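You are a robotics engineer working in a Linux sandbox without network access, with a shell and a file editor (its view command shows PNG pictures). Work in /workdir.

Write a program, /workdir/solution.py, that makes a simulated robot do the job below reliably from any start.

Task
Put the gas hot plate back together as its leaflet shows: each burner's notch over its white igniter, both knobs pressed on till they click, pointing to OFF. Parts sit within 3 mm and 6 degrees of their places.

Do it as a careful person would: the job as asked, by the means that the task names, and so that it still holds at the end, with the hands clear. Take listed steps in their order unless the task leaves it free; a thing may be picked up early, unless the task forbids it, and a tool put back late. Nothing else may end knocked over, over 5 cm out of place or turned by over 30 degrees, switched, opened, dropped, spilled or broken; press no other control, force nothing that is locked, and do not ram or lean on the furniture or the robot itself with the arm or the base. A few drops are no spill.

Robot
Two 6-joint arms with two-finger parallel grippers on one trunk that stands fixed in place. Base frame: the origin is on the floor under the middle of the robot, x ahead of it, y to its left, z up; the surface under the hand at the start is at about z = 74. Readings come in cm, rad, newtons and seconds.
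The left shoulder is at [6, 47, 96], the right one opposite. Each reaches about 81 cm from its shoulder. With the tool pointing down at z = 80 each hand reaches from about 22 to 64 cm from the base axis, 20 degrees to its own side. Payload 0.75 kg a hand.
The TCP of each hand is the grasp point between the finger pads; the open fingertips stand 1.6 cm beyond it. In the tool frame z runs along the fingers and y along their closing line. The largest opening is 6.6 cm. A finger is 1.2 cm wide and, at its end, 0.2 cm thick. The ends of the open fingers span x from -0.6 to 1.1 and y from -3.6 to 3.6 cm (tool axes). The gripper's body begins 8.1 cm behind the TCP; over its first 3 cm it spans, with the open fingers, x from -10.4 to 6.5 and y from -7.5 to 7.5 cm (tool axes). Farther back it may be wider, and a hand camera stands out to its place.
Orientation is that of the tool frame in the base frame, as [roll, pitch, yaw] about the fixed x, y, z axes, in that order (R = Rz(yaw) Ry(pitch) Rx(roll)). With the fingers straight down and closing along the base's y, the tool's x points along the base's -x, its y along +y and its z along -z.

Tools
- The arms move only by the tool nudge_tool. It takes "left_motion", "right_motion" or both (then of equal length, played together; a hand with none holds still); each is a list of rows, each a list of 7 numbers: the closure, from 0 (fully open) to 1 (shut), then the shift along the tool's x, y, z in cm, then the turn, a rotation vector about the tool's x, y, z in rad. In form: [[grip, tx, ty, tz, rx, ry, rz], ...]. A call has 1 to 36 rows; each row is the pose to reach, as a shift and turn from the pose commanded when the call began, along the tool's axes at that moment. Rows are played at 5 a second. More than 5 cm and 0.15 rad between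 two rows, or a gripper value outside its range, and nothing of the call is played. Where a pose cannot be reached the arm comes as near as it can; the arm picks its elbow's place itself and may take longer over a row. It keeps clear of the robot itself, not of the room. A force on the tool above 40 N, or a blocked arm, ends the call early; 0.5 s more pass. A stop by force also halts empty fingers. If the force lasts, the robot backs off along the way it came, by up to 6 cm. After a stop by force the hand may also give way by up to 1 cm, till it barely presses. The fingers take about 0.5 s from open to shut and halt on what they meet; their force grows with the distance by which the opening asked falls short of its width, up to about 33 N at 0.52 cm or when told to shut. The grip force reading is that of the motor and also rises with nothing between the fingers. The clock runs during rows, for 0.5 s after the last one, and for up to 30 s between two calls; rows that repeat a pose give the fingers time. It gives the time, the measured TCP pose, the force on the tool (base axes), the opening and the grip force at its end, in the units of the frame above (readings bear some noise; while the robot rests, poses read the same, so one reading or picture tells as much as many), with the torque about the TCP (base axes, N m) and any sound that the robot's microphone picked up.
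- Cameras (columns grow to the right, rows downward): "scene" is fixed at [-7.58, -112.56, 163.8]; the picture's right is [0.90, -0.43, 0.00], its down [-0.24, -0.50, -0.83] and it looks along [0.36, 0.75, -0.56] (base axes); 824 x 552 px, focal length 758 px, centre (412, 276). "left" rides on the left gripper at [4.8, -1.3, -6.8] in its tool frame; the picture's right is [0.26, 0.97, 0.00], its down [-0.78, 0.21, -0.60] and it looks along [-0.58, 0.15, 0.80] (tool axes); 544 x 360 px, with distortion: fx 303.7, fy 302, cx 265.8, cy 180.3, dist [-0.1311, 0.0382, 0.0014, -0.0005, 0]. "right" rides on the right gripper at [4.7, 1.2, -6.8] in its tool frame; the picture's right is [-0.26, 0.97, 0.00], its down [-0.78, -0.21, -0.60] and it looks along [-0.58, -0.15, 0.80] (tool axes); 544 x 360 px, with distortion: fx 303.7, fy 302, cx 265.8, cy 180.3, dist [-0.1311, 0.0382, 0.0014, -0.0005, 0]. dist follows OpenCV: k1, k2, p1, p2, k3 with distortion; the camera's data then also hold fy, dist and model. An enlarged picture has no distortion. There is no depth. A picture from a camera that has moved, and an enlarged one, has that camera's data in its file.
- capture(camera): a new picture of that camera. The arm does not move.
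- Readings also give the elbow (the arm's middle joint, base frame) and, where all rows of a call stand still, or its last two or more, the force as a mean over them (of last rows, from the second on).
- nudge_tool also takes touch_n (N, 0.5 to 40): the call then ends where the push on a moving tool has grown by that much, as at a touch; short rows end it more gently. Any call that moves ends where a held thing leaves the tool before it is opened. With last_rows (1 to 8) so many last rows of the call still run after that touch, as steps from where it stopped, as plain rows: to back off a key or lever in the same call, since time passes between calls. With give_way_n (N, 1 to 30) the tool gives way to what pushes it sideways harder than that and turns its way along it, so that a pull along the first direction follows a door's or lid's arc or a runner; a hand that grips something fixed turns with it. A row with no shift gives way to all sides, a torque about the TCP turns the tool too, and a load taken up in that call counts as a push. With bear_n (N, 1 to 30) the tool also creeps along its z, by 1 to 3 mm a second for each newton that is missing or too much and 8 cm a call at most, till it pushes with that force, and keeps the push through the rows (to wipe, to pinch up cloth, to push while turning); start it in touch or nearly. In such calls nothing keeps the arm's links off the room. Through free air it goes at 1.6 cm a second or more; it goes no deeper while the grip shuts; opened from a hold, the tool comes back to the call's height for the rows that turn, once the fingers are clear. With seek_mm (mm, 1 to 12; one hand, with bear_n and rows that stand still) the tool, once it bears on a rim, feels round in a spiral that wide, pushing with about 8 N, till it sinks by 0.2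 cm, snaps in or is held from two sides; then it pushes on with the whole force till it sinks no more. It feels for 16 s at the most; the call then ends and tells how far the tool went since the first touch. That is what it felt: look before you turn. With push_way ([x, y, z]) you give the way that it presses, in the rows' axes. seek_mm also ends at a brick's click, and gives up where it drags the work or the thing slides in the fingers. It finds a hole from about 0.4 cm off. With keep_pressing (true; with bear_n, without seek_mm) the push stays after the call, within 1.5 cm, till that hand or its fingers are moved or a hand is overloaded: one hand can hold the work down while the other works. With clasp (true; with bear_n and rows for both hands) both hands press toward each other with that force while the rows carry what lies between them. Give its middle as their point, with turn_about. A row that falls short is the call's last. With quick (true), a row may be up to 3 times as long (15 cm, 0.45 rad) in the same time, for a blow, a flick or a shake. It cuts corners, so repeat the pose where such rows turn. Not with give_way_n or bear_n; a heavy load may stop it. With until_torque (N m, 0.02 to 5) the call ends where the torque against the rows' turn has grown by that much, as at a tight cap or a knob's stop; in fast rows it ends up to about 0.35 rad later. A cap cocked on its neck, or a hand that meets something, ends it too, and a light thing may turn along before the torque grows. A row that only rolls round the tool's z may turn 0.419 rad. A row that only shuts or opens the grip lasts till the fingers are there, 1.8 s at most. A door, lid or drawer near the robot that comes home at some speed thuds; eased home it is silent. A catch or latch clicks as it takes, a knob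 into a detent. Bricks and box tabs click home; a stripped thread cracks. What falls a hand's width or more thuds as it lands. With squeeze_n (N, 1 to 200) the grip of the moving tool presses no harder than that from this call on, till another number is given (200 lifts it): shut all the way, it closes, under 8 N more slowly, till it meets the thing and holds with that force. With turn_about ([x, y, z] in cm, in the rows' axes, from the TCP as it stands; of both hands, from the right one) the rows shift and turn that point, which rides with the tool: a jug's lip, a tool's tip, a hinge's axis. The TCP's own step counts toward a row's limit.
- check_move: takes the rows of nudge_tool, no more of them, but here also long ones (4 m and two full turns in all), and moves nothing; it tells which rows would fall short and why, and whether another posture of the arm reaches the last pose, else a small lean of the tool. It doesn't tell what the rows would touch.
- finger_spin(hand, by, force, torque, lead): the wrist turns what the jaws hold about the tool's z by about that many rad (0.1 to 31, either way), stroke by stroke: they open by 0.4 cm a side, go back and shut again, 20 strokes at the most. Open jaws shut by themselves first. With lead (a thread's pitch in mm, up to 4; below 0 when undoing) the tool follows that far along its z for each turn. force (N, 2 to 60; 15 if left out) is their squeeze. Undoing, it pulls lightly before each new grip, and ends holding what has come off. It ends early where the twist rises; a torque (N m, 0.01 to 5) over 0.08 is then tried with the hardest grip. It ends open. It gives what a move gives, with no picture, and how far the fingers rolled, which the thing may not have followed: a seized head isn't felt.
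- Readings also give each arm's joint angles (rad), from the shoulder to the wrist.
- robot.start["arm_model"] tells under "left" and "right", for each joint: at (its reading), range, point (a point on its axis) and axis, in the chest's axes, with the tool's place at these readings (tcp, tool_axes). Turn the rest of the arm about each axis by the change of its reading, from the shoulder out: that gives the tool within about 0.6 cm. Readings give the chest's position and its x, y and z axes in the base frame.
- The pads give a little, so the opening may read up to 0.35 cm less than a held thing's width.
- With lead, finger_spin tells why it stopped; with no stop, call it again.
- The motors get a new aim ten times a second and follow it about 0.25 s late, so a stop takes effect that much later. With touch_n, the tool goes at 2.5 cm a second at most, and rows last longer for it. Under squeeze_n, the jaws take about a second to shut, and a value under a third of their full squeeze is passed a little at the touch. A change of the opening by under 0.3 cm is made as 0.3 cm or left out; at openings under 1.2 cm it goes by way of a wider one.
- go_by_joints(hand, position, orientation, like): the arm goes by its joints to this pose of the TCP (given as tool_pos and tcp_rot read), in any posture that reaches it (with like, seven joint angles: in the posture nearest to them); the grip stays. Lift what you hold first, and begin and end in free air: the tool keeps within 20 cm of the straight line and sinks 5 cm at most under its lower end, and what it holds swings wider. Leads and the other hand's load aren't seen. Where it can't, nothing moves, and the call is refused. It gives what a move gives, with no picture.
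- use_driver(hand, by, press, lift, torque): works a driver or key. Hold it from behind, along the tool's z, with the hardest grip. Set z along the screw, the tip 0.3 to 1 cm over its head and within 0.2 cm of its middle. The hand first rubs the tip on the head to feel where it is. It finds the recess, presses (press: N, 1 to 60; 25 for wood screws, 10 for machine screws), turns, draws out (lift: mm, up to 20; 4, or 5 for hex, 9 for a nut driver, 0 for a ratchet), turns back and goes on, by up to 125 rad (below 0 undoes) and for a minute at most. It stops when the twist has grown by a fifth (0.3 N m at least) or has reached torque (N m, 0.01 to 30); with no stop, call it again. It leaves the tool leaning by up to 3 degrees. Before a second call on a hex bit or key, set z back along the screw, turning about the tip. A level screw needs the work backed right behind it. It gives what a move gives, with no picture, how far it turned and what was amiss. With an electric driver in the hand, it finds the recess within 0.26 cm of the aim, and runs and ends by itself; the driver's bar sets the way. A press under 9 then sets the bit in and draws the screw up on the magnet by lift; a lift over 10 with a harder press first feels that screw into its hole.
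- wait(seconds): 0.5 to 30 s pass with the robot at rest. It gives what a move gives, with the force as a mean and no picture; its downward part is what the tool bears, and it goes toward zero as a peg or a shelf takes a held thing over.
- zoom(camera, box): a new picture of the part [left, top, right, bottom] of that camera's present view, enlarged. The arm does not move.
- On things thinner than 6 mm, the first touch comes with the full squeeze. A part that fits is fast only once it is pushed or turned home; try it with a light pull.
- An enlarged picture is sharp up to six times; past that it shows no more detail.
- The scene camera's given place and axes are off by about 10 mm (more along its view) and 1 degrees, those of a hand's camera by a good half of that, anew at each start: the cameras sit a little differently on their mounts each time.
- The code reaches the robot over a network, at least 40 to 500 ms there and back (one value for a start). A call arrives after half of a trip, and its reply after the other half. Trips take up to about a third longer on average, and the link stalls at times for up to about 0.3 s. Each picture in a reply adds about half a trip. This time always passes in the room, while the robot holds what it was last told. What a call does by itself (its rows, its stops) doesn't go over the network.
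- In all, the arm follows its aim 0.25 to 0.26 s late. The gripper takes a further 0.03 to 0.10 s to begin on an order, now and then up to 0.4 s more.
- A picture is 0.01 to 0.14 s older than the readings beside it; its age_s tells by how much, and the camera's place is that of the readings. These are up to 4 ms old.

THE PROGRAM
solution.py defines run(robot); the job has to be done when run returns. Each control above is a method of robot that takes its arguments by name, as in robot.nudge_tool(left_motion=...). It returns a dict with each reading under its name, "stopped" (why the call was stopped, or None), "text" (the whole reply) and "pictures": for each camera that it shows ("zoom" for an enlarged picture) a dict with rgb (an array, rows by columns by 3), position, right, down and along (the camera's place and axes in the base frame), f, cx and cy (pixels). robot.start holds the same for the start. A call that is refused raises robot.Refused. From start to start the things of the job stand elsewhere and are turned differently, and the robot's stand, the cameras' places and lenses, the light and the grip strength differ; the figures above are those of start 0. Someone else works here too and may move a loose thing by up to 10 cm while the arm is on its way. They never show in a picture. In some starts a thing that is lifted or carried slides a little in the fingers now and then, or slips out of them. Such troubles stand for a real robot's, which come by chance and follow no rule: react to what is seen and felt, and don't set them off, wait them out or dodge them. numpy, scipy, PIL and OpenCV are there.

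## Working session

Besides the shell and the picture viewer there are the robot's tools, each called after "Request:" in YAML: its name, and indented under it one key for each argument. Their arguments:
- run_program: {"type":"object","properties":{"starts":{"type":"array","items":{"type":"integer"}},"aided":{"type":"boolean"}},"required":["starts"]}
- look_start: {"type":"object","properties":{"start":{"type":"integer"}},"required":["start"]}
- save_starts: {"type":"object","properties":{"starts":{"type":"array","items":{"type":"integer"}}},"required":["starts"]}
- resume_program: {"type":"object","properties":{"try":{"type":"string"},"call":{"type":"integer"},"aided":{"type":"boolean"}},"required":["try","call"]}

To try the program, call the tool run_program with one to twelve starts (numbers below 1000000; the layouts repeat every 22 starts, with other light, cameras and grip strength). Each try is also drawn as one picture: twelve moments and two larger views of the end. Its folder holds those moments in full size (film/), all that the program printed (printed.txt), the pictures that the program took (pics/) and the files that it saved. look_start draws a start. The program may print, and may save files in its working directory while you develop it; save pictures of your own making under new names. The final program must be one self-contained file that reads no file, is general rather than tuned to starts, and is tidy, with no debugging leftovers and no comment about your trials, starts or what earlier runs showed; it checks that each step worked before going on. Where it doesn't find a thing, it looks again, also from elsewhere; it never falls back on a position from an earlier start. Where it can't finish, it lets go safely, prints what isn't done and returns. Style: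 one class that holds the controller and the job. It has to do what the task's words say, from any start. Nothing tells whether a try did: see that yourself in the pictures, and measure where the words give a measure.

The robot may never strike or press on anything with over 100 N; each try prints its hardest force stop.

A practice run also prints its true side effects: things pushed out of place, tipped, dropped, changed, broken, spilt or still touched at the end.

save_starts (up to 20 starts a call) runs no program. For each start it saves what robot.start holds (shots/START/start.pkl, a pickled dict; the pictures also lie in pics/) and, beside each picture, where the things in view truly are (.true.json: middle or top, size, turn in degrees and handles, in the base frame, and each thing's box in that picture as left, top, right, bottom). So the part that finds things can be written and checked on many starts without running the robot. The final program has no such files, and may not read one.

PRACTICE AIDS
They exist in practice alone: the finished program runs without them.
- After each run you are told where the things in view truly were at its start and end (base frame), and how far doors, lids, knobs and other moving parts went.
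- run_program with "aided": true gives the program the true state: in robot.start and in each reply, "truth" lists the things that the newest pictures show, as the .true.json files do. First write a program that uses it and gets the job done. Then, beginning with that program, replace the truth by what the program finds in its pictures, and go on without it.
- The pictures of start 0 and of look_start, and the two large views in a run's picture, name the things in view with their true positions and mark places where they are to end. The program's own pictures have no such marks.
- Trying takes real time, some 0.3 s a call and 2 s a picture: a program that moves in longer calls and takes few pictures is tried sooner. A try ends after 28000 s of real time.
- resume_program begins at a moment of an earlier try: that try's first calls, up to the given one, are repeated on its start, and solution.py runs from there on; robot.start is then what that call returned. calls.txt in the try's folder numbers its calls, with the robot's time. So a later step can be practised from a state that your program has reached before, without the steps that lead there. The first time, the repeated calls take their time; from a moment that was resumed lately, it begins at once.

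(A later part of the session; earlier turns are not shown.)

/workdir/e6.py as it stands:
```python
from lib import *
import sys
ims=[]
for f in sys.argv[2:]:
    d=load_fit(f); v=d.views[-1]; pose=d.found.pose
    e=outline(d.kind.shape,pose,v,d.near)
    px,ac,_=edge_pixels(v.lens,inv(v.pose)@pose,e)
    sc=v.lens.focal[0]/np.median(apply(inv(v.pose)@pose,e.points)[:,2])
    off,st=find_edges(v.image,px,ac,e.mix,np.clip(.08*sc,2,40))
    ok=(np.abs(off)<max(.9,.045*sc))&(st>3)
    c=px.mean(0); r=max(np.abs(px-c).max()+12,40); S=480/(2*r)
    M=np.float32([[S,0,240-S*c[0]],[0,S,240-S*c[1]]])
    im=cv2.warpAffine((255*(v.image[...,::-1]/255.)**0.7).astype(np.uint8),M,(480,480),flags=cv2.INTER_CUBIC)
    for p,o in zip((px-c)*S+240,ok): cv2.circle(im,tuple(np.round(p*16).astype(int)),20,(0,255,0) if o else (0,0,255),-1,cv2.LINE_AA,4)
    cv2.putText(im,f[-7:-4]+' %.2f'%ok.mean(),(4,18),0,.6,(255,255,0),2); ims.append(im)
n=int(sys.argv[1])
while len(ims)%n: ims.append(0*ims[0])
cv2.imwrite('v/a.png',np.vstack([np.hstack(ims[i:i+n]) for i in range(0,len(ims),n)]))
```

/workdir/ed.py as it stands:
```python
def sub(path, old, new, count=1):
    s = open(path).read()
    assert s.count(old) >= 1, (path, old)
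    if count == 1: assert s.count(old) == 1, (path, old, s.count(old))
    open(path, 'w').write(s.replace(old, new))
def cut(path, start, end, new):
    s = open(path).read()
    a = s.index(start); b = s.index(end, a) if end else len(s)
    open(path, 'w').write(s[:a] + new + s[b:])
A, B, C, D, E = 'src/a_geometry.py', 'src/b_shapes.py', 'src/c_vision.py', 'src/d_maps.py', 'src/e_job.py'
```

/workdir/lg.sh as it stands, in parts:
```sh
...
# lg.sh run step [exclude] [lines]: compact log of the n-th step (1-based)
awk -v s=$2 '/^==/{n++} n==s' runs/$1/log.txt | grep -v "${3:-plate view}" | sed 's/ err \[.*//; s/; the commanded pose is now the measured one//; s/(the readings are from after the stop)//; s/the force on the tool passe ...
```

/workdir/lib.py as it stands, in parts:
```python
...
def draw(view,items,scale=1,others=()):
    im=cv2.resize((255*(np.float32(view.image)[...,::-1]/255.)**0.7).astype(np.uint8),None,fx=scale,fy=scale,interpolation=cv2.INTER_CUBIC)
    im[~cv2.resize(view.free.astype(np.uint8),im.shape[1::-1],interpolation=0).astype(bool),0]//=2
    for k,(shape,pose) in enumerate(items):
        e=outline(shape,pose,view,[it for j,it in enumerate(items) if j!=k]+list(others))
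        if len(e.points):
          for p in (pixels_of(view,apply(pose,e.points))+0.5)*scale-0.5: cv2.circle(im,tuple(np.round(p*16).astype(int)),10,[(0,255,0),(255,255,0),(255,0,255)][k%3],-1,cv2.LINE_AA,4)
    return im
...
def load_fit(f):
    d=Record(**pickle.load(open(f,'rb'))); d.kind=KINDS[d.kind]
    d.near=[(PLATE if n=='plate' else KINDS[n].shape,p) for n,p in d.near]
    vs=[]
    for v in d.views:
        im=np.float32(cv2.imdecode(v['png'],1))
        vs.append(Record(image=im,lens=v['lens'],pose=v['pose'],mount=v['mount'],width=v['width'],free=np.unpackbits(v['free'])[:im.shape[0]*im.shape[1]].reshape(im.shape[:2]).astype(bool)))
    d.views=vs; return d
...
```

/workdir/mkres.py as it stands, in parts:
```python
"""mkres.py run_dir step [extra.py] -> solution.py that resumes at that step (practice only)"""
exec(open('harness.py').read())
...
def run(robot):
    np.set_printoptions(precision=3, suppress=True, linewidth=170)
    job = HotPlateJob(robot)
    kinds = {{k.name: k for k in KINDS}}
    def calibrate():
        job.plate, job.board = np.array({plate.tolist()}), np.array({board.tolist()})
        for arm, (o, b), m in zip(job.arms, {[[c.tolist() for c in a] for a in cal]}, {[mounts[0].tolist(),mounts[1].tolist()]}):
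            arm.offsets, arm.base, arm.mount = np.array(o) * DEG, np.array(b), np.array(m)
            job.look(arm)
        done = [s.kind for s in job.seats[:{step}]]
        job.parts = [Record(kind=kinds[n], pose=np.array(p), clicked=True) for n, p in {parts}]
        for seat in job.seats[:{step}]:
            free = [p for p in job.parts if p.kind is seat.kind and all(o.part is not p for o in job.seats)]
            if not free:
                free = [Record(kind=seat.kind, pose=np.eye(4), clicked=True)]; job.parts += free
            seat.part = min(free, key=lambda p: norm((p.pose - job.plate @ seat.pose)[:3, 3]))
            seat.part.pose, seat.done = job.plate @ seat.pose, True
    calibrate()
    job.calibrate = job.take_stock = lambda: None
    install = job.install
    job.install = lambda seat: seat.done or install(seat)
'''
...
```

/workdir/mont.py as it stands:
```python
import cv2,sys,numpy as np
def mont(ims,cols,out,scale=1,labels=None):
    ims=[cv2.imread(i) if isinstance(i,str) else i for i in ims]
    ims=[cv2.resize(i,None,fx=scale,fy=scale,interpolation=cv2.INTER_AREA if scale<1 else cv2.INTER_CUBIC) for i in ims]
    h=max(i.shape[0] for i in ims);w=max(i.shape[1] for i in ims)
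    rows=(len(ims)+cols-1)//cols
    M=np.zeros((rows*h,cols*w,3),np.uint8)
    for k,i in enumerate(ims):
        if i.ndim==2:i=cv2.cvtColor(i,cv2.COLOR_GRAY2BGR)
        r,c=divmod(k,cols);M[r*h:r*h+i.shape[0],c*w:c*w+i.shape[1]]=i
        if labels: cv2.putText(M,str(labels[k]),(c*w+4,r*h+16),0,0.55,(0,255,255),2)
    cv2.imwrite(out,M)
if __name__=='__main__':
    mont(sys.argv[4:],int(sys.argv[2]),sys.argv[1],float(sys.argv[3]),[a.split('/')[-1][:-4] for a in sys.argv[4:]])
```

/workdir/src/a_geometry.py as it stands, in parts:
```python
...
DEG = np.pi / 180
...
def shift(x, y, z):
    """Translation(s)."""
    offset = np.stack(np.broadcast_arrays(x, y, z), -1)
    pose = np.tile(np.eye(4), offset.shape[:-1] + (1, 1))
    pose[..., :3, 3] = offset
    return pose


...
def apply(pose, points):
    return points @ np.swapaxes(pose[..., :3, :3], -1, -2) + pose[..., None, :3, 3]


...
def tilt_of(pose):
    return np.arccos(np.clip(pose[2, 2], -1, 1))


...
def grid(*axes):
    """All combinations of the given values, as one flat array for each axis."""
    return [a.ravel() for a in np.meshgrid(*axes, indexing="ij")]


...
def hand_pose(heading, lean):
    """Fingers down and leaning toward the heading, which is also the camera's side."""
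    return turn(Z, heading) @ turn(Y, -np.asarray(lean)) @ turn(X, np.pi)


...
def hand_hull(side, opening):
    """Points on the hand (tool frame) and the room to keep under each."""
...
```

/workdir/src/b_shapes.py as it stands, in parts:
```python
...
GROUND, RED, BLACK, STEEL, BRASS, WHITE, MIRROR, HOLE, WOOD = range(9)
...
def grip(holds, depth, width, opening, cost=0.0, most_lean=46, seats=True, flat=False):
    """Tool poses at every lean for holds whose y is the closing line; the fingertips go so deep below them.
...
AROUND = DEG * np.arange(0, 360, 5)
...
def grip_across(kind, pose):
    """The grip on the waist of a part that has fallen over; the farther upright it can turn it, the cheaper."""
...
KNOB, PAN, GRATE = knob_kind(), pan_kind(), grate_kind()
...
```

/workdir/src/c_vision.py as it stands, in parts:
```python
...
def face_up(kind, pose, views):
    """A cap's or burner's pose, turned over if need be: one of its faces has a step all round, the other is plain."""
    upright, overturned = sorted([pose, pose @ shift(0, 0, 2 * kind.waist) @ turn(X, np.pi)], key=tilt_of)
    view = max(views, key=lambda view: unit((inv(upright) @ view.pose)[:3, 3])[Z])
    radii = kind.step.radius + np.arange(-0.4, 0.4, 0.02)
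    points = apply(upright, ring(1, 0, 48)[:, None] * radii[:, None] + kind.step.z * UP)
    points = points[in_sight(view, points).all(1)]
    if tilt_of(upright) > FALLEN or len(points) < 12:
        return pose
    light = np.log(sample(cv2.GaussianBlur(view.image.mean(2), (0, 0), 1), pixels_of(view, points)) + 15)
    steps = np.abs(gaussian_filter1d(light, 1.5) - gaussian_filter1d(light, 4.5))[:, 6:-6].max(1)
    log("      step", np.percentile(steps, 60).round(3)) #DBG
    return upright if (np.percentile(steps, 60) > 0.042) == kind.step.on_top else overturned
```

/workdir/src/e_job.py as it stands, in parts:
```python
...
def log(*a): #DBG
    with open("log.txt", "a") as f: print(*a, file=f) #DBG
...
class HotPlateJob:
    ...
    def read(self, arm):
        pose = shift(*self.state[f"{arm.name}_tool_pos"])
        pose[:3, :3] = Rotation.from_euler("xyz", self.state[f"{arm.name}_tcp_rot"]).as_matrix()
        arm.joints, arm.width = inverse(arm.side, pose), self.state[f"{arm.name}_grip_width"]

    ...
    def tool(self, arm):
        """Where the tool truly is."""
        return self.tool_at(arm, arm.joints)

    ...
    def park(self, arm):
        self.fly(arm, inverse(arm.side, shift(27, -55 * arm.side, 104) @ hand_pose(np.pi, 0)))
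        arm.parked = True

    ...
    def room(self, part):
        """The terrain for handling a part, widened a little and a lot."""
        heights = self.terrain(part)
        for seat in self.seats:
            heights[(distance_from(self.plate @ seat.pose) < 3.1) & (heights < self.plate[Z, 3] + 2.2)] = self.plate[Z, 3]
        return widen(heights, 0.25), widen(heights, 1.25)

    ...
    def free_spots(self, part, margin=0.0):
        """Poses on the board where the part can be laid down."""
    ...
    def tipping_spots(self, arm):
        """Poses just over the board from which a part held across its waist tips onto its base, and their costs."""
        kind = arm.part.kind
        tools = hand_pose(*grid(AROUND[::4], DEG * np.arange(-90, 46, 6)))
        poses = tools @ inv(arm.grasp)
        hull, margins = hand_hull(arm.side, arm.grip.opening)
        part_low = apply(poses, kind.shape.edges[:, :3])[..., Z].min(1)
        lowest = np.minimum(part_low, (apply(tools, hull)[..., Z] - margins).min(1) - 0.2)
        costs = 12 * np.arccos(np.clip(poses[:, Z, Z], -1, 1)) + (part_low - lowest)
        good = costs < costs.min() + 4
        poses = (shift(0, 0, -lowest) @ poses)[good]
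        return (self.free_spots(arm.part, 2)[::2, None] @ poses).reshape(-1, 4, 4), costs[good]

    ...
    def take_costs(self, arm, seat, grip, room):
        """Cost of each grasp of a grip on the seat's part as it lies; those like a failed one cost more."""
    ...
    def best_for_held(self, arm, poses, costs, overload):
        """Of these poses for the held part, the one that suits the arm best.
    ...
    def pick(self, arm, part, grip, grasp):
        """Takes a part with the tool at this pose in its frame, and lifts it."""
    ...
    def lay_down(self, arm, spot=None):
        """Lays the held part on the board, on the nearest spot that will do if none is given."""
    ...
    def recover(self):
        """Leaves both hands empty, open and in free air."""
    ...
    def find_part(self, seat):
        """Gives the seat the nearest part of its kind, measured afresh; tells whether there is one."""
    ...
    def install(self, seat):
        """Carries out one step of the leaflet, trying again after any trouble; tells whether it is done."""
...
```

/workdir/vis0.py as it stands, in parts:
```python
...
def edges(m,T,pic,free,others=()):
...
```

```bash
cd /workdir; python - <<'EOF'
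from ed import *
sub(E,'self.free_spots(arm.part, 2)[::2, None]','self.free_spots(arm.part, 1)[:, None]')
s=open('mkres.py').read()
s=s.replace("done = [s.kind for s in job.seats[:{step}]]\n        job.parts = [Record(kind=kinds[n], pose=np.array(p), clicked=True) for n, p in {parts}]\n        for seat in job.seats[:{step}]:",
"job.parts = [Record(kind=kinds[n], pose=np.array(p), clicked=False) for n, p in {parts}]\n        for seat in job.seats[:{step if step<=6 else min(max(step-4,6),10)}]:")
s=s.replace("Record(kind=seat.kind, pose=np.eye(4), clicked=True)","Record(kind=seat.kind, pose=np.eye(4), clicked=False)")
s=s.replace("seat.part.pose, seat.done = job.plate @ seat.pose, True","seat.part.pose, seat.done, seat.part.clicked = job.plate @ seat.pose, True, seat.kind is KNOB")
s=s.replace("job.install = lambda seat: seat.done or install(seat)","skips = [1] * {step}\n    job.install = lambda seat: bool(skips and skips.pop()) or install(seat)")
open('mkres.py','w').write(s)
EOF
cat > x_flip.py <<'EOF'
    def flip(kind, target):
        seat = next(s for s in job.seats if s.kind is kind and not s.done)
        job.find_part(seat)
        part = seat.part
        g = grip_across(kind, part.pose) if kind.material != BLACK or kind is KNOB else kind.grips[0]
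        g = Record(**vars(g)); g.costs = 15 * np.abs(np.arcsin(g.hands[:, Z, X]) - min(target - 70, 43) * DEG); g.low = 0
        costs = np.array([job.take_costs(arm, seat, g, job.room(part)) for arm in job.arms])
        side, index = np.unravel_index(costs.argmin(), costs.shape)
        arm = job.arms[side]
        job.pick(arm, part, g, g.hands[index])
        tools = hand_pose(*grid(AROUND[::4], DEG * np.arange(-90, 46, 3)))
        poses = tools @ inv(arm.grasp)
        hull, margins = hand_hull(arm.side, arm.grip.opening)
        part_low = apply(poses, kind.shape.edges[:, :3])[..., Z].min(1)
        lowest = np.minimum(part_low, (apply(tools, hull)[..., Z] - margins).min(1) - 0.2)
        costs = 40 * np.abs(np.arccos(np.clip(poses[:, Z, Z], -1, 1)) - target * DEG)
        good = costs < costs.min() + 4
        spots = (job.free_spots(part, 2)[:, None] @ (shift(0, 0, -lowest) @ poses)[good]).reshape(-1, 4, 4)
        spot = job.best_for_held(arm, spots, np.resize(costs[good], len(spots)) + 0.1 * norm((spots - job.tool(arm))[:, :2, 3], axis=1), 0)
        log("FLIP", kind.name, spot[:3, 3], tilt_of(spot) / DEG)
        job.lay_down(arm, spot)
        part.pose = shift(*spot[:2, 3], 82)
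    for arm in job.arms: job.park(arm)
    for kind, target in FLIPS:
        try: flip(kind, target)
        except Trouble as e: log("FLIP failed", e); job.recover()
EOF
(echo "    FLIPS = ((SMALL_CAP,130),(LARGE_BURNER,130),(SMALL_BURNER,92),(LARGE_CAP,130))"; cat x_flip.py; echo "    job.seats = job.seats[:8]; job.seats[6].cover = job.seats[7].cover = None") > x.py; python mkres.py runs/041_start21 4 x.py
```

```text
resume 041_start21 call 348
```

Request:
resume_program:
  try: "041_start21"
  call: 348

```text
start 21: the program ran to its end; ended at 3164 s after 741 calls; force stops 0; side effects: none; picture: runs/043_start21/film.png
truly, at the start (base frame, cm): gas hot plate middle [57.8, 5.7, 79.1], turned -92.0 degrees; drip pan middle [45.1, 44.1, 75.9], turned 101.0 degrees; large burner middle [35.0, 30.9, 76.2], turned -131.0 degrees; large burner cap middle [34.5, 15.3, 75.8], turned 4.0 degrees; burner grate middle [60.3, 34.6, 77.3], turned -2.0 degrees; drip pan middle [40.6, -29.7, 75.9], turned -42.0 degrees; small burner middle [39.0, -12.7, 76.2], turned -52.0 degrees; small burner cap middle [37.9, -5.4, 75.8], turned 3.0 degrees; burner grate middle [59.1, -23.9, 77.3], turned -2.0 degrees; burner knob middle [35.6, 8.4, 76.5], turned -125.0 degrees; burner knob middle [48.3, -17.7, 76.5], turned 91.0 degrees; hot plate board middle [51.5, 5.9, 74.6], turned -92.0 degrees
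truly, at the end (base frame, cm): gas hot plate middle [57.8, 5.7, 79.1], turned -92.0 degrees; drip pan middle [60.1, 15.1, 81.5], turned -130.0 degrees; large burner middle [60.1, 15.1, 82.4], turned -92.0 degrees; large burner cap middle [60.0, 15.1, 83.4], turned 150.0 degrees; burner grate middle [60.3, 34.6, 77.3], turned -2.0 degrees; drip pan middle [59.5, -3.8, 81.5], turned -139.0 degrees; small burner middle [59.6, -3.8, 82.4], turned -90.0 degrees; small burner cap middle [59.5, -3.9, 83.4], turned -92.0 degrees; burner grate middle [59.1, -23.9, 77.3], turned -2.0 degrees; burner knob middle [49.1, 15.5, 82.4], turned -92.0 degrees; burner knob middle [48.5, -3.5, 82.4], turned -92.0 degrees
Trying again: the right arm stopped: stopped in row 4 (right hand): the held thing left the tool; the commanded pose is now the measured one.
The hot plate is together.
```

```bash
cd /workdir; grep -E "^==|FLIP|righting|lay at|step|TROUBLE|found|STOP|NOT IN|seat error|plan cost|closer" runs/043_start21/log.txt | awk '{$1=$1};1' | sed 's/\[ */[/g' | cut -c1-110 | paste -sd'|'; python e6.py 4 $(grep -B1 -E "^ +step" runs/043_start21/log.txt | grep -o "fit[0-9]*" | sed 's/fit//' | sed -n 5,16p | awk '{printf "runs/043_start21/fit%03d.pkl ",$1}')
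```

```text
step 0.016|FLIP small cap [44.161 -16.92 82.035] 130.3144420484719|step 0.158|FLIP large burner [43.801 29.763 82.548] 130.06858179968646|step 0.157|FLIP small burner [43.357 -24.793 79.404] 91.09686092894718|step 0.011|FLIP large cap [44.042 37.006 82.481] 130.14918208428233|== knob 9.5 1589.4|== knob -9.5 1589.4|== drip pan 9.5 1589.4|== drip pan -9.5 1589.4|== large burner 9.5 1589.4|found large burner 0.86 [44. 32.9 75.2] tilt 1 yaw -135|step 0.005|righting cost 21.2 left [0.469 0. -0.883]|lay at [40.057 28.926 81.72 ] tilt 62 [0.98 0.94 1.7 -1.22 1.76 2.71]|found large burner 0.78 [38.7 27.9 75.1] tilt 27 yaw -90|step 0.142|plan cost 3.0 left w5.6 lean 28 None [3. inf]|seat error [0.07 -0. -0.15] tilt 0.2 yaw -0.3|== small burner -9.5 1852.5|found small burner 0.87 [44. -26.5 77.4] tilt 90 yaw -171|righting cost 1.6 right [0.225 -0.038 -0.974]|lay at [43.904 -25.85 78.737] tilt 5 [0.07 0.92 1.5 1.11 1.57 -2.44]|STOP stopped in row 4 (right hand): the held thing left the tool; the commanded pose is now the measured one [|TROUBLE the right arm stopped: stopped in row 4 (right hand): the held thing left the tool; the commanded pose|found small burner 0.77 [44.5 -20.5 75.4] tilt 32 yaw 142|step 0.164|plan cost 8.1 right w4.4 lean 4 [36.752 -8.503] [inf inf]|step 0.136|plan cost 2.7 right w4.4 lean 37 None [8.7 2.7]|seat error [0.01 -0.05 -0.11] tilt 0.1 yaw 0.8|== drip pan 9.5 2224.0|seat error [-0.02 -0.03 0.02] tilt 0.0 yaw 0.0|== drip pan -9.5 2284.4|seat error [0.02 0.06 0. ] tilt 0.0 yaw 0.0|== large burner 9.5 2340.6|step 0.103|seat error [0.04 0.02 -0.12] tilt 0.0 yaw -0.6|== small burner -9.5 2397.7|step 0.107|seat error [0.02 -0.06 -0.07] tilt 0.0 yaw 1.3|== large cap 9.5 2450.2|found large cap 1.00 [44.2 39.4 74.9] tilt 3 yaw 0|step 0.067|righting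 cost 18.5 left [0.682 0. -0.731]|lay at [44.556 39.525 80.26 ] tilt 59 [0.68 0.89 1.66 -1.1 1.64 2.65]|found large cap 1.00 [44. 38.7 75.3] tilt 2 yaw -0|step 0.009|plan cost 1.9 left w5.8 lean 28 None [1.9 inf]|seat error [-0.12 -0.05 -0.03] tilt 0.5 yaw 0.0|== small cap -9.5 2730.8|found small cap 1.00 [44.1 -18. 74.9] tilt 6 yaw 0|step 0.092|righting cost 20.0 right [0.682 0. -0.731]|lay at [43.375 -19.127 81.563] tilt 47 [1.1 0.9 1.8 -1.6 1.52 2.76]|found small cap 0.99 [42.9 -19. 75.1] tilt 2 yaw 0|step 0.018|plan cost 3.8 right w4.6 lean 31 None [inf 3.8]|seat error [-0.01 -0. -0.07] tilt 0.5 yaw 0.0|== large cap 9.5 3024.5|step 0.01|seat error [-0.13 -0.05 0.04] tilt 0.0 yaw 0.0|== small cap -9.5 3085.1|step 0.016|seat error [0.01 -0.03 0.02] tilt 0.0 yaw 0.0
```

View /workdir/v/a.png

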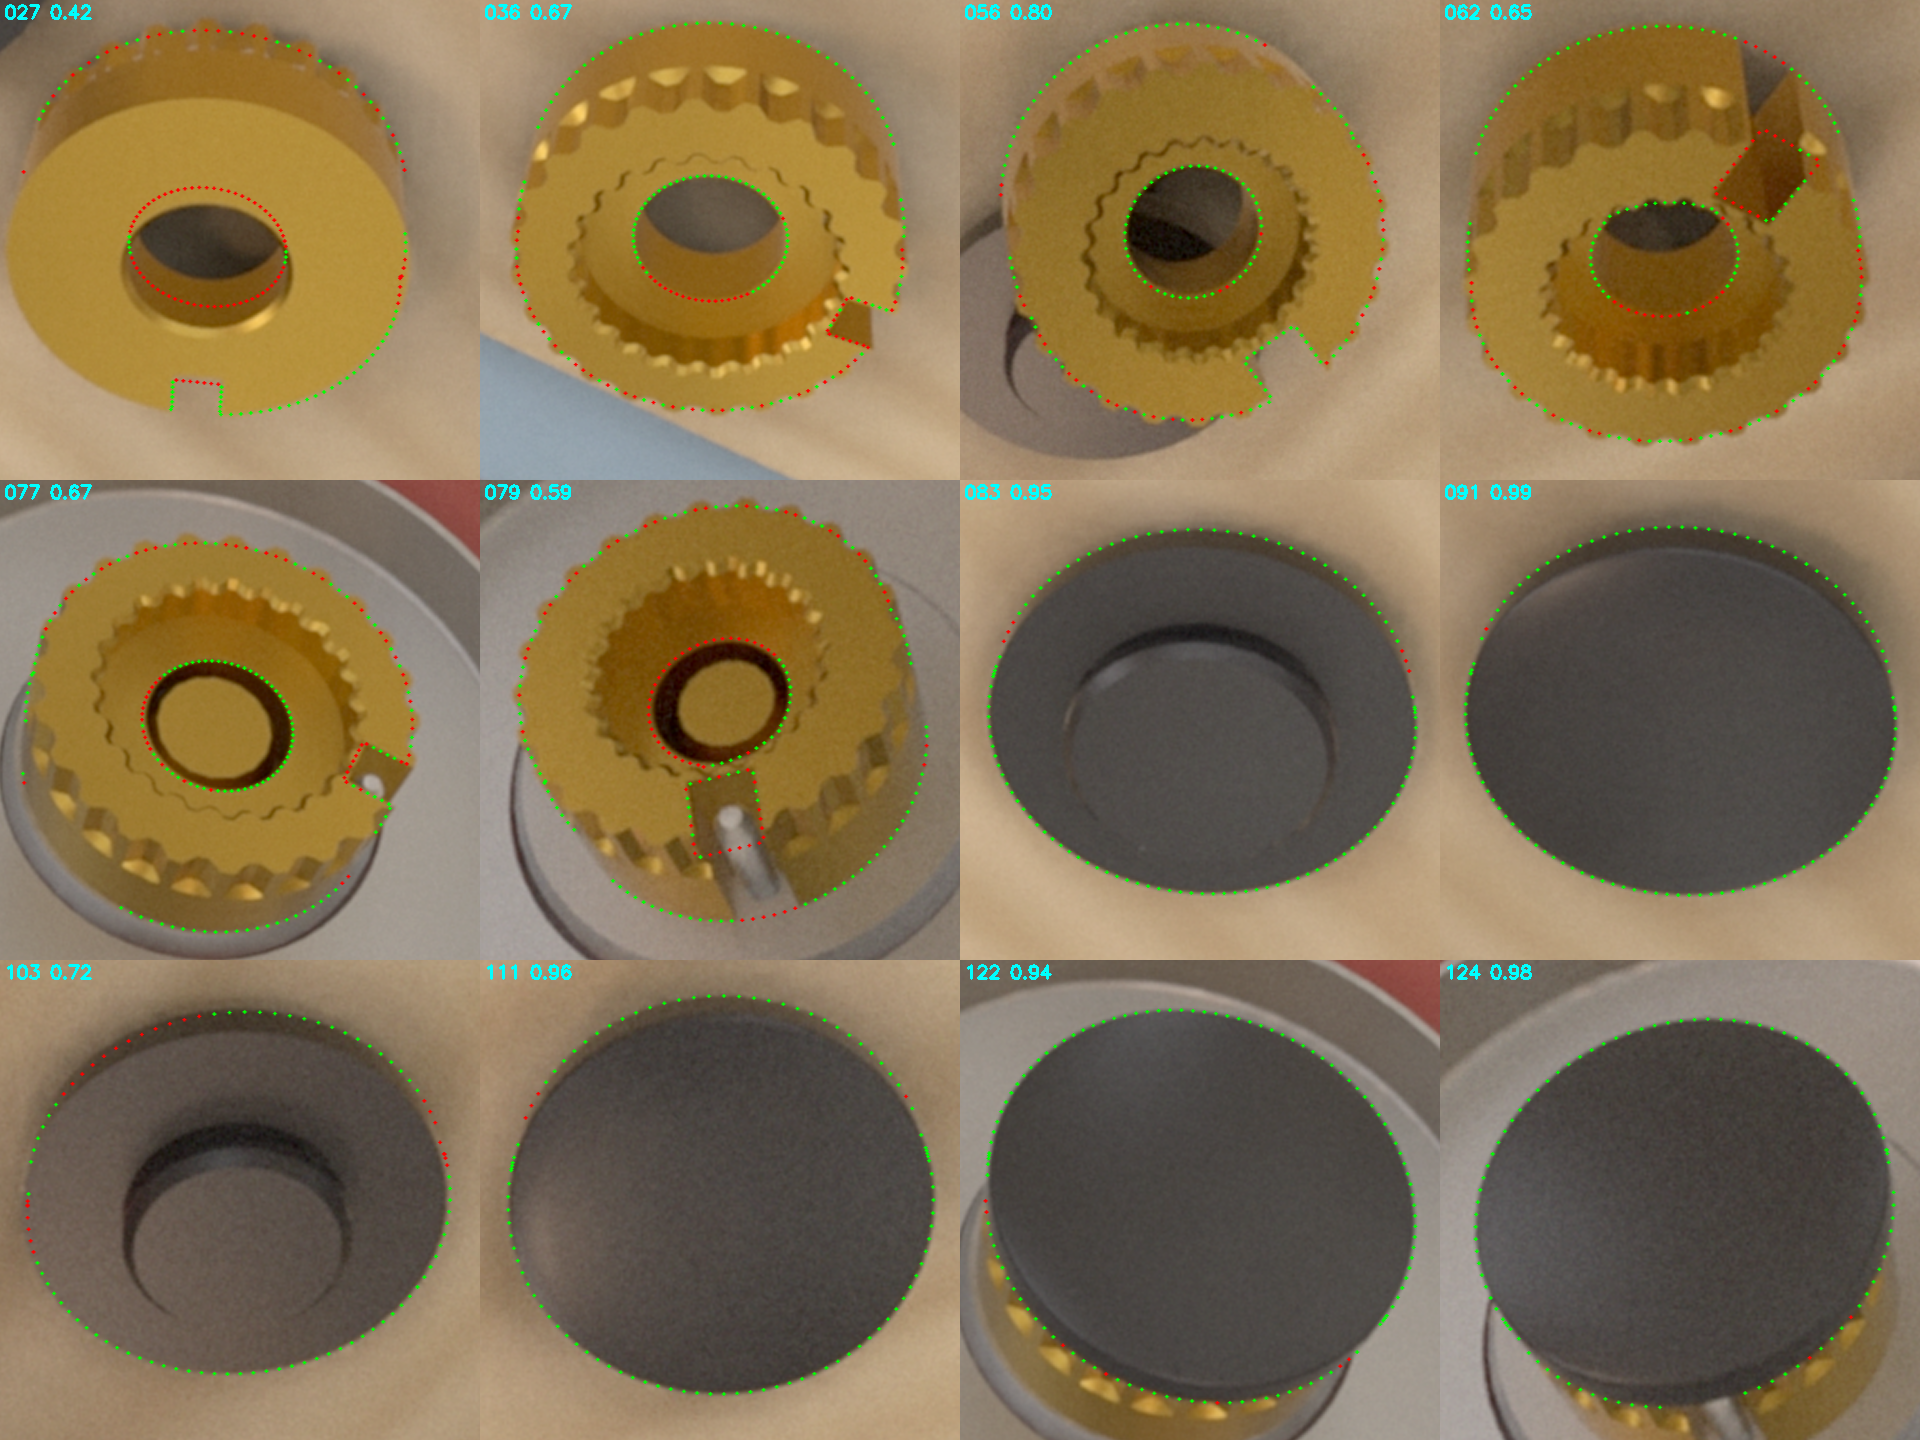

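```bash
cd /workdir; sed -i 's/> 0.042) == kind/> 0.04) == kind/' src/c_vision.py; python mkres.py runs/041_start16 12; awk '$2>1900 && $2<2010' runs/041_start16/calls.txt | awk '{printf "%s:%s:%s ", $1,$2,substr($4,1,3)}'
```

```text
resume 041_start16 call 556
559:1905.2:nud 560:1911.9:nud 561:1914.9:nud 562:1921.8:nud 563:1928.4:nud 564:1933.0:nud 565:1933.2:zoo 566:1940.1:nud 567:1944.1:nud 568:1944.2:zoo 569:1951.3:nud 570:1957.9:nud 571:1959.3:nud 572:1959.5:zoo 573:1963.3:nud 574:1963.5:zoo 575:1965.0:nud 576:1969.0:nud 577:1970.5:nud 578:1972.9:nud 579:1973.0:cap 580:1980.1:nud 581:1980.9:nud 582:1982.3:nud 583:1985.1:nud 584:1986.7:nud 585:1993.8:nud 586:2000.4:nud 587:2003.5:nud 588:2004.3:go_ 589:2004.5:zoo 
```

Request:
resume_program:
  try: "041_start16"
  call: 589

```text
start 16: the program ran to its end; ended at 6583 s after 1283 calls; force stops 24, the hardest at 40 N; side effects: none; picture: runs/044_start16/film.png
truly, at the start (base frame, cm): gas hot plate middle [56.5, -4.4, 79.1], turned -89.0 degrees; drip pan middle [37.6, 31.8, 75.9], turned 8.0 degrees; large burner middle [38.0, 14.4, 76.2], turned -129.0 degrees; large burner cap middle [38.1, 5.4, 75.8], turned -89.0 degrees; burner grate middle [61.2, 27.8, 77.3], turned 98.0 degrees; drip pan middle [35.9, -43.8, 75.9], turned -64.0 degrees; small burner middle [55.8, -29.8, 76.2], turned 30.0 degrees; small burner cap middle [38.1, -23.4, 75.8], turned -17.0 degrees; burner grate middle [61.3, -43.5, 76.7], turned -5.0 degrees; burner knob middle [36.8, -1.8, 76.5], turned 31.0 degrees; burner knob middle [36.2, -15.6, 76.5], turned 20.0 degrees; hot plate board middle [50.2, -4.5, 74.6], turned -89.0 degrees
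truly, at the end (base frame, cm): gas hot plate middle [56.5, -4.4, 79.1], turned -89.0 degrees; drip pan middle [58.3, 5.2, 81.5], turned 175.0 degrees; large burner middle [58.4, 5.1, 82.4], turned -90.0 degrees; large burner cap middle [58.4, 5.1, 83.4], turned -133.0 degrees; burner grate middle [64.0, 5.2, 82.0], turned 92.0 degrees; drip pan middle [58.5, -13.9, 81.5], turned 153.0 degrees; small burner middle [58.6, -14.0, 82.4], turned -88.0 degrees; small burner cap middle [58.6, -14.0, 83.4], turned 164.0 degrees; burner grate middle [66.5, 16.4, 80.2], turned 119.0 degrees; burner knob middle [47.3, 5.0, 82.4], turned -89.0 degrees; burner knob middle [47.5, -14.0, 82.4], turned -82.0 degrees
Trying again: the right arm is blocked.
Trying again: the left arm stopped: stopped in row 5 (left hand): the held thing left the tool; the commanded pose is now the measured one.
Trying again: the fingers did not get down around the grate.
Trying again: the grate cannot be brought to its place.
Trying again: the grate cannot be brought to its place.
Trying again: the grate cannot be brought to its place.
Trying again: the grate cannot be brought to its place.
Trying again: the grate cannot be brought to its place.
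Trying again: the grate cannot be brought to its place.
Not done: grate, grate
```

```bash
cd /workdir; grep -v "plate 0\|plate 1\|lower\|held width\|settle" runs/044_start16/log.txt | sed 's/; the commanded pose is now the measured one//; s/(the readings are from after the stop)//; s/the force on the tool passed its limit at//; s/stopped in row//; s/\[ */[/g' | awk '{$1=$1};1' | cut -c1-120 | sed -n 13,80p | paste -sd'|'
```

```text
== grate 9.5 2030.9|[fit1] grate 0.00 5 n14 [61.2 28.6 75.2] tilt 0.0 yaw 9.0|[fit2] grate 0.09 31 n14 [61.2 28.6 75.2] tilt 0.0 yaw 9.0|SURVEY 1 5|SURVEY 2 12|[fit3] grate 0.79 579 n2 [62.01 -42.58 75.05] tilt 3.6 yaw 85.3|[fit4] grate 0.79 579 n1 [62.01 -42.58 75.05] tilt 3.6 yaw 85.3|plan cost 17.3 right w3.6 lean 55 None [inf inf 17.3 32.8]|[fit5] grate 0.98 233 n1 [62.17 -42.67 74.99] tilt 3.3 yaw 85.5|[fit6] grate 0.97 234 n1 [62.17 -42.66 74.99] tilt 3.2 yaw 85.5|at grasp [-0.052 0.326 -0.003 -0.011 -0. -0.001]|width 3.57|[fit7] grate 0.94 192 n1 [62.41 -42.22 78.5 ] tilt 4.1 yaw 84.2|place tip 0 [0.94 1.14 0.66 -1.06 0.92 -1.74]|[fit8] grate 0.77 151 n8 [58.4 5.56 84.75] tilt 1.1 yaw -179.2|STOP 2 (right hand): 40 N [0.94 1.08 0.64 -1. 0.98 -1.85] [-6.5, -9.3, 0.0] heave carry|STOP 3 (right hand): 40 N [0.94 1.08 0.63 -0.99 0.99 -1.86] [-8.0, -13.5, -1.8] heave carry|STOP 3 (right hand): 40 N [0.95 1.08 0.63 -0.99 0.99 -1.87] [-6.3, -10.6, -1.7] heave carry|STOP 3 (right hand): 40 N [0.94 1.08 0.64 -0.99 0.99 -1.87] [-5.8, -9.0, -0.7] heave carry|STOP 3 (right hand): 40 N [0.94 1.08 0.64 -0.98 1. -1.88] [-5.8, -9.6, -1.4] heave carry|STOP 4 (right hand): 40 N [0.95 1.08 0.62 -0.97 1.01 -1.89] [-9.9, -15.4, -0.8] heave carry|STOP 3 (right hand): 40 N [0.95 1.08 0.61 -0.97 1.01 -1.89] [-2.9, -4.3, -0.3] heave carry|STOP 3 (right hand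): 40 N [0.95 1.08 0.62 -0.97 1.01 -1.89] [6.0, 7.5, -2.0] heave carry|STOP 2 (right hand): 40 N [0.95 1.07 0.61 -0.97 1.01 -1.9 ] [-2.5, -3.1, -1.6] heave carry|STOP 2 (right hand): 40 N [0.95 1.07 0.59 -0.96 1.02 -1.91] [-3.5, -6.3, -1.2] heave carry|STOP 3 (right hand): 40 N [0.95 1.07 0.58 -0.96 1.03 -1.92] [-5.6, -8.9, -0.9] heave carry|STOP 3 (right hand): 40 N [0.95 1.07 0.58 -0.96 1.03 -1.92] [-5.2, -8.0, -0.4] heave carry|TROUBLE the right arm is blocked|lay at [45.016 -33.35 75.322] tilt 0 [0.75 0.83 1.52 -0.68 1.64 -0.46]|STOP 3 (right hand): 40 N [0.95 1.07 0.6 -0.96 1.02 -1.92] [-5.3, -9.0, -2.9] heave carry|STOP 3 (right hand): 40 N [0.95 1.07 0.59 -0.95 1.04 -1.94] [2.0, 3.7, 1.0] heave carry|STOP 3 (right hand): 40 N [0.95 1.07 0.59 -0.95 1.03 -1.94] [0.9, 1.0, -0.1] heave carry|STOP 3 (right hand): 40 N [0.95 1.07 0.59 -0.94 1.04 -1.95] [-4.8, -7.6, -1.0] heave carry|STOP 2 (right hand): 40 N [0.95 1.07 0.58 -0.94 1.04 -1.95] [-4.8, -6.8, -2.3] heave carry|STOP 3 (right hand): 40 N [0.95 1.07 0.58 -0.94 1.05 -1.96] [-3.1, -4.6, -1.4] heave carry|STOP 3 (right hand): 40 N [0.95 1.07 0.59 -0.94 1.05 -1.96] [-1.0, -1.8, 0.2] heave carry|STOP 3 (right hand): 40 N [0.95 1.07 0.59 -0.93 1.05 -1.97] [-3.9, -5.6, -0.7] heave carry|STOP 3 (right hand): 40 N [0.95 1.07 0.58 -0.93 1.05 -1.97] [-1.5, -3.1, 0.2] heave carry|STOP 3 (right hand): 40 N [0.95 1.07 0.59 -0.93 1.05 -1.98] [-0.5, -1.2, -1.0] heave carry|STOP 3 (right hand): 40 N [0.95 1.07 0.6 -0.92 1.05 -1.98] [1.8, 3.4, -0.5] heave carry|STOP 3 (right hand): 40 N [0.95 1.07 0.59 -0.92 1.06 -1.99] [-1.6, -2.7, -1.3] heave carry|SURVEY 3 12|[fit9] grate 0.68 449 n8 [57.82 5.68 83.22] tilt 7.1 yaw -179.0|[fit10] grate 0.68 449 n1 [57.82 5.68 83.22] tilt 7.1 yaw -179.0|seat error [-0.8 -0.16 2.3 ] tilt 7.1 yaw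 -0.1|plan cost 3.0 left w3.6 lean 46 None [3. 26.7 inf 46.3]|[fit11] grate 0.75 206 n3 [57.83 5.67 83.19] tilt 7.2 yaw -179.0|[fit12] grate 0.74 204 n3 [57.84 5.64 83.18] tilt 7.2 yaw -179.0|at grasp [0.024 0.115 -0.046 -0.002 -0.001 0. ]|width 3.57|[fit13] grate 0.78 162 n8 [57.84 5.73 85.96] tilt 7.5 yaw -178.8|place tip 0 [0.79 0.79 1.26 -0.92 0.7 -1.73]|[fit14] grate 0.80 178 n3 [58.69 6.18 84.61] tilt 0.9 yaw -178.7|[fit15] grate 0.72 159 n8 [58.95 5.91 83.35] tilt 0.4 yaw -178.9|FOLLOWED plate [55.95 -3.66 80.92] 1.2392929878191157|place tip 0 [0.79 0.79 1.26 -0.94 0.7 -1.71]|STOP 5 (left hand): the held thing left the tool [0.71 0.62 1.31 -0.98 0.93 -1.55] [-4.1, 3.3, -2.1] carry fly|TROUBLE the left arm stopped: 5 (left hand): the held thing left the tool|SURVEY 4 12|[fit16] grate 0.10 64 n14 [62.22 15.05 89.69] tilt 5.4 yaw -159.4|[fit17] grate 0.08 26 n14 [62.22 15.05 89.69] tilt 5.4 yaw -159.4|SURVEY 5 5|found grate 0.90 [63.2 6.2 80.2] tilt 19 yaw 3|SURVEY 6 12|[fit18] grate 0.76 481 n2 [63.2 6.18 80.19] tilt 19.7 yaw 2.5|[fit19] grate 0.76 481 n1 [63.2 6.18 80.19] tilt 19.7 yaw 2.5|plan cost 41.3 left w0.8 lean 46 None [inf 41.3 inf inf]|[fit20] grate 0.78 188 n3 [63.32 6.12 80.17] tilt 19.2 yaw 2.7
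```

```bash
cd /workdir; grep -v "plate 0\|plate 1\|held width" runs/044_start16/log.txt | sed 's/\[ */[/g; s/ err .*//' | awk '{$1=$1};1' | cut -c1-120 | awk '/fit20\]/{p=1} p' | head -24 | paste -sd'|'; cat s2.py | head -30; python - <<'EOF'
from lib import *
ims=[]
for n in (18,20):
    d=load_fit(f'runs/044_start16/fit{n:03d}.pkl')
    for v in d.views: ims.append(cv2.resize(draw(v,[(d.kind.shape,d.found.pose)],1,d.near),(660,437)))
d=load_fit('runs/044_start16/fit023.pkl'); ims.append(cv2.resize(draw(d.views[0],[(d.kind.shape,d.found.pose)],1,d.near),(660,437)))
cv2.imwrite('v/a.png',np.vstack([np.hstack(ims[:2]),np.hstack(ims[2:4])]))
EOF
```

```text
[fit20] grate 0.78 188 n3 [63.32 6.12 80.17] tilt 19.2 yaw 2.7|[fit21] grate 0.72 169 n3 [63.33 6.1 80.19] tilt 19.2 yaw 2.8|settle 0 miss 0.15 h -0.18|[fit22] grate 0.78 174 n3 [63.34 6.12 80.2 ] tilt 19.2 yaw 2.6|settle 1 miss 0.06 h 0.02|lower 0.38 [0.71 0.12 0.91] [19.1, -13.7, 10.1]|lower -0.24 [0.62 0.15 0.83] [16.9, -12.4, 11.6]|TROUBLE the fingers did not get down around the grate|SURVEY 7 12|[fit23] grate 0.76 482 n2 [63.5 6.05 80.11] tilt 20.4 yaw 3.2|[fit24] grate 0.76 482 n1 [63.5 6.05 80.11] tilt 20.4 yaw 3.2|plan cost inf left w3.6 lean -20 None [inf inf inf inf]|TROUBLE the grate cannot be brought to its place|SURVEY 8 12|[fit25] grate 0.79 506 n1 [63.52 6.07 80.13] tilt 20.3 yaw 3.2|[fit26] grate 0.79 507 n1 [63.52 6.07 80.13] tilt 20.3 yaw 3.2|plan cost inf left w3.6 lean -20 None [inf inf inf inf]|TROUBLE the grate cannot be brought to its place|SURVEY 9 12|[fit27] grate 0.79 499 n1 [63.52 6.06 80.15] tilt 20.3 yaw 3.2|[fit28] grate 0.79 498 n1 [63.52 6.06 80.15] tilt 20.3 yaw 3.2|plan cost inf left w3.6 lean -20 None [inf inf inf inf]|TROUBLE the grate cannot be brought to its place|SURVEY 10 12
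exec(open('harness.py').read())
exec(open('lib.py').read().split('from mont import mont')[1])
for f in sys.argv[1:]:
    d=load_survey(f); t0=time.time(); s=int(re.search(r'start(\d+)',f)[1]); truth=truth_of(s)
    job=make(s); true=job.parts; job.plate=d.plate; job.parts=[Record(kind=KINDS[n],pose=p) for n,p in d.parts]; n0=len(job.parts)
    job.board=find_board(d.views,d.plate) if not d.parts else d.board
    L=[]; log=lambda *a:L.append(a); job.look_from_above=lambda *a:[]; job.dump_survey=lambda v:0
    KD=KINDS; KINDS=tuple(k for k in (GRATE,PAN,LARGE_BURNER,SMALL_BURNER,LARGE_CAP,SMALL_CAP,KNOB))
    job.add_missing_parts(d.views,job.around_board()); KINDS=KD
    out=[]
    for p,l in zip(job.parts[n0:],[l for l in L if "found" in l[0]]):
        t=min((t for t in true if t.kind is p.kind),key=lambda t:norm((t.pose-p.pose)[:3,3])); e=inv(t.pose)@p.pose
        out.append(f"{''.join(w[0] for w in p.kind.name.split())}{l[0].split()[-1][1:]} d{norm(middle_of(t)-middle_of(p)):.1f}"+(f"t{tilt_of(e)/DEG:.0f}" if tilt_of(e)>5*DEG else '')+(f"y{yaw_of(e)/DEG:.0f}" if p.kind.turns==1 and abs(yaw_of(e))>10*DEG else ''))
    print(f[5:],len(job.parts),' | '.join(out),[(l[1],l[2].round().tolist()) for l in L if 'closer' in l[0]],f'{time.time()-t0:.0f}s',flush=True)
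```

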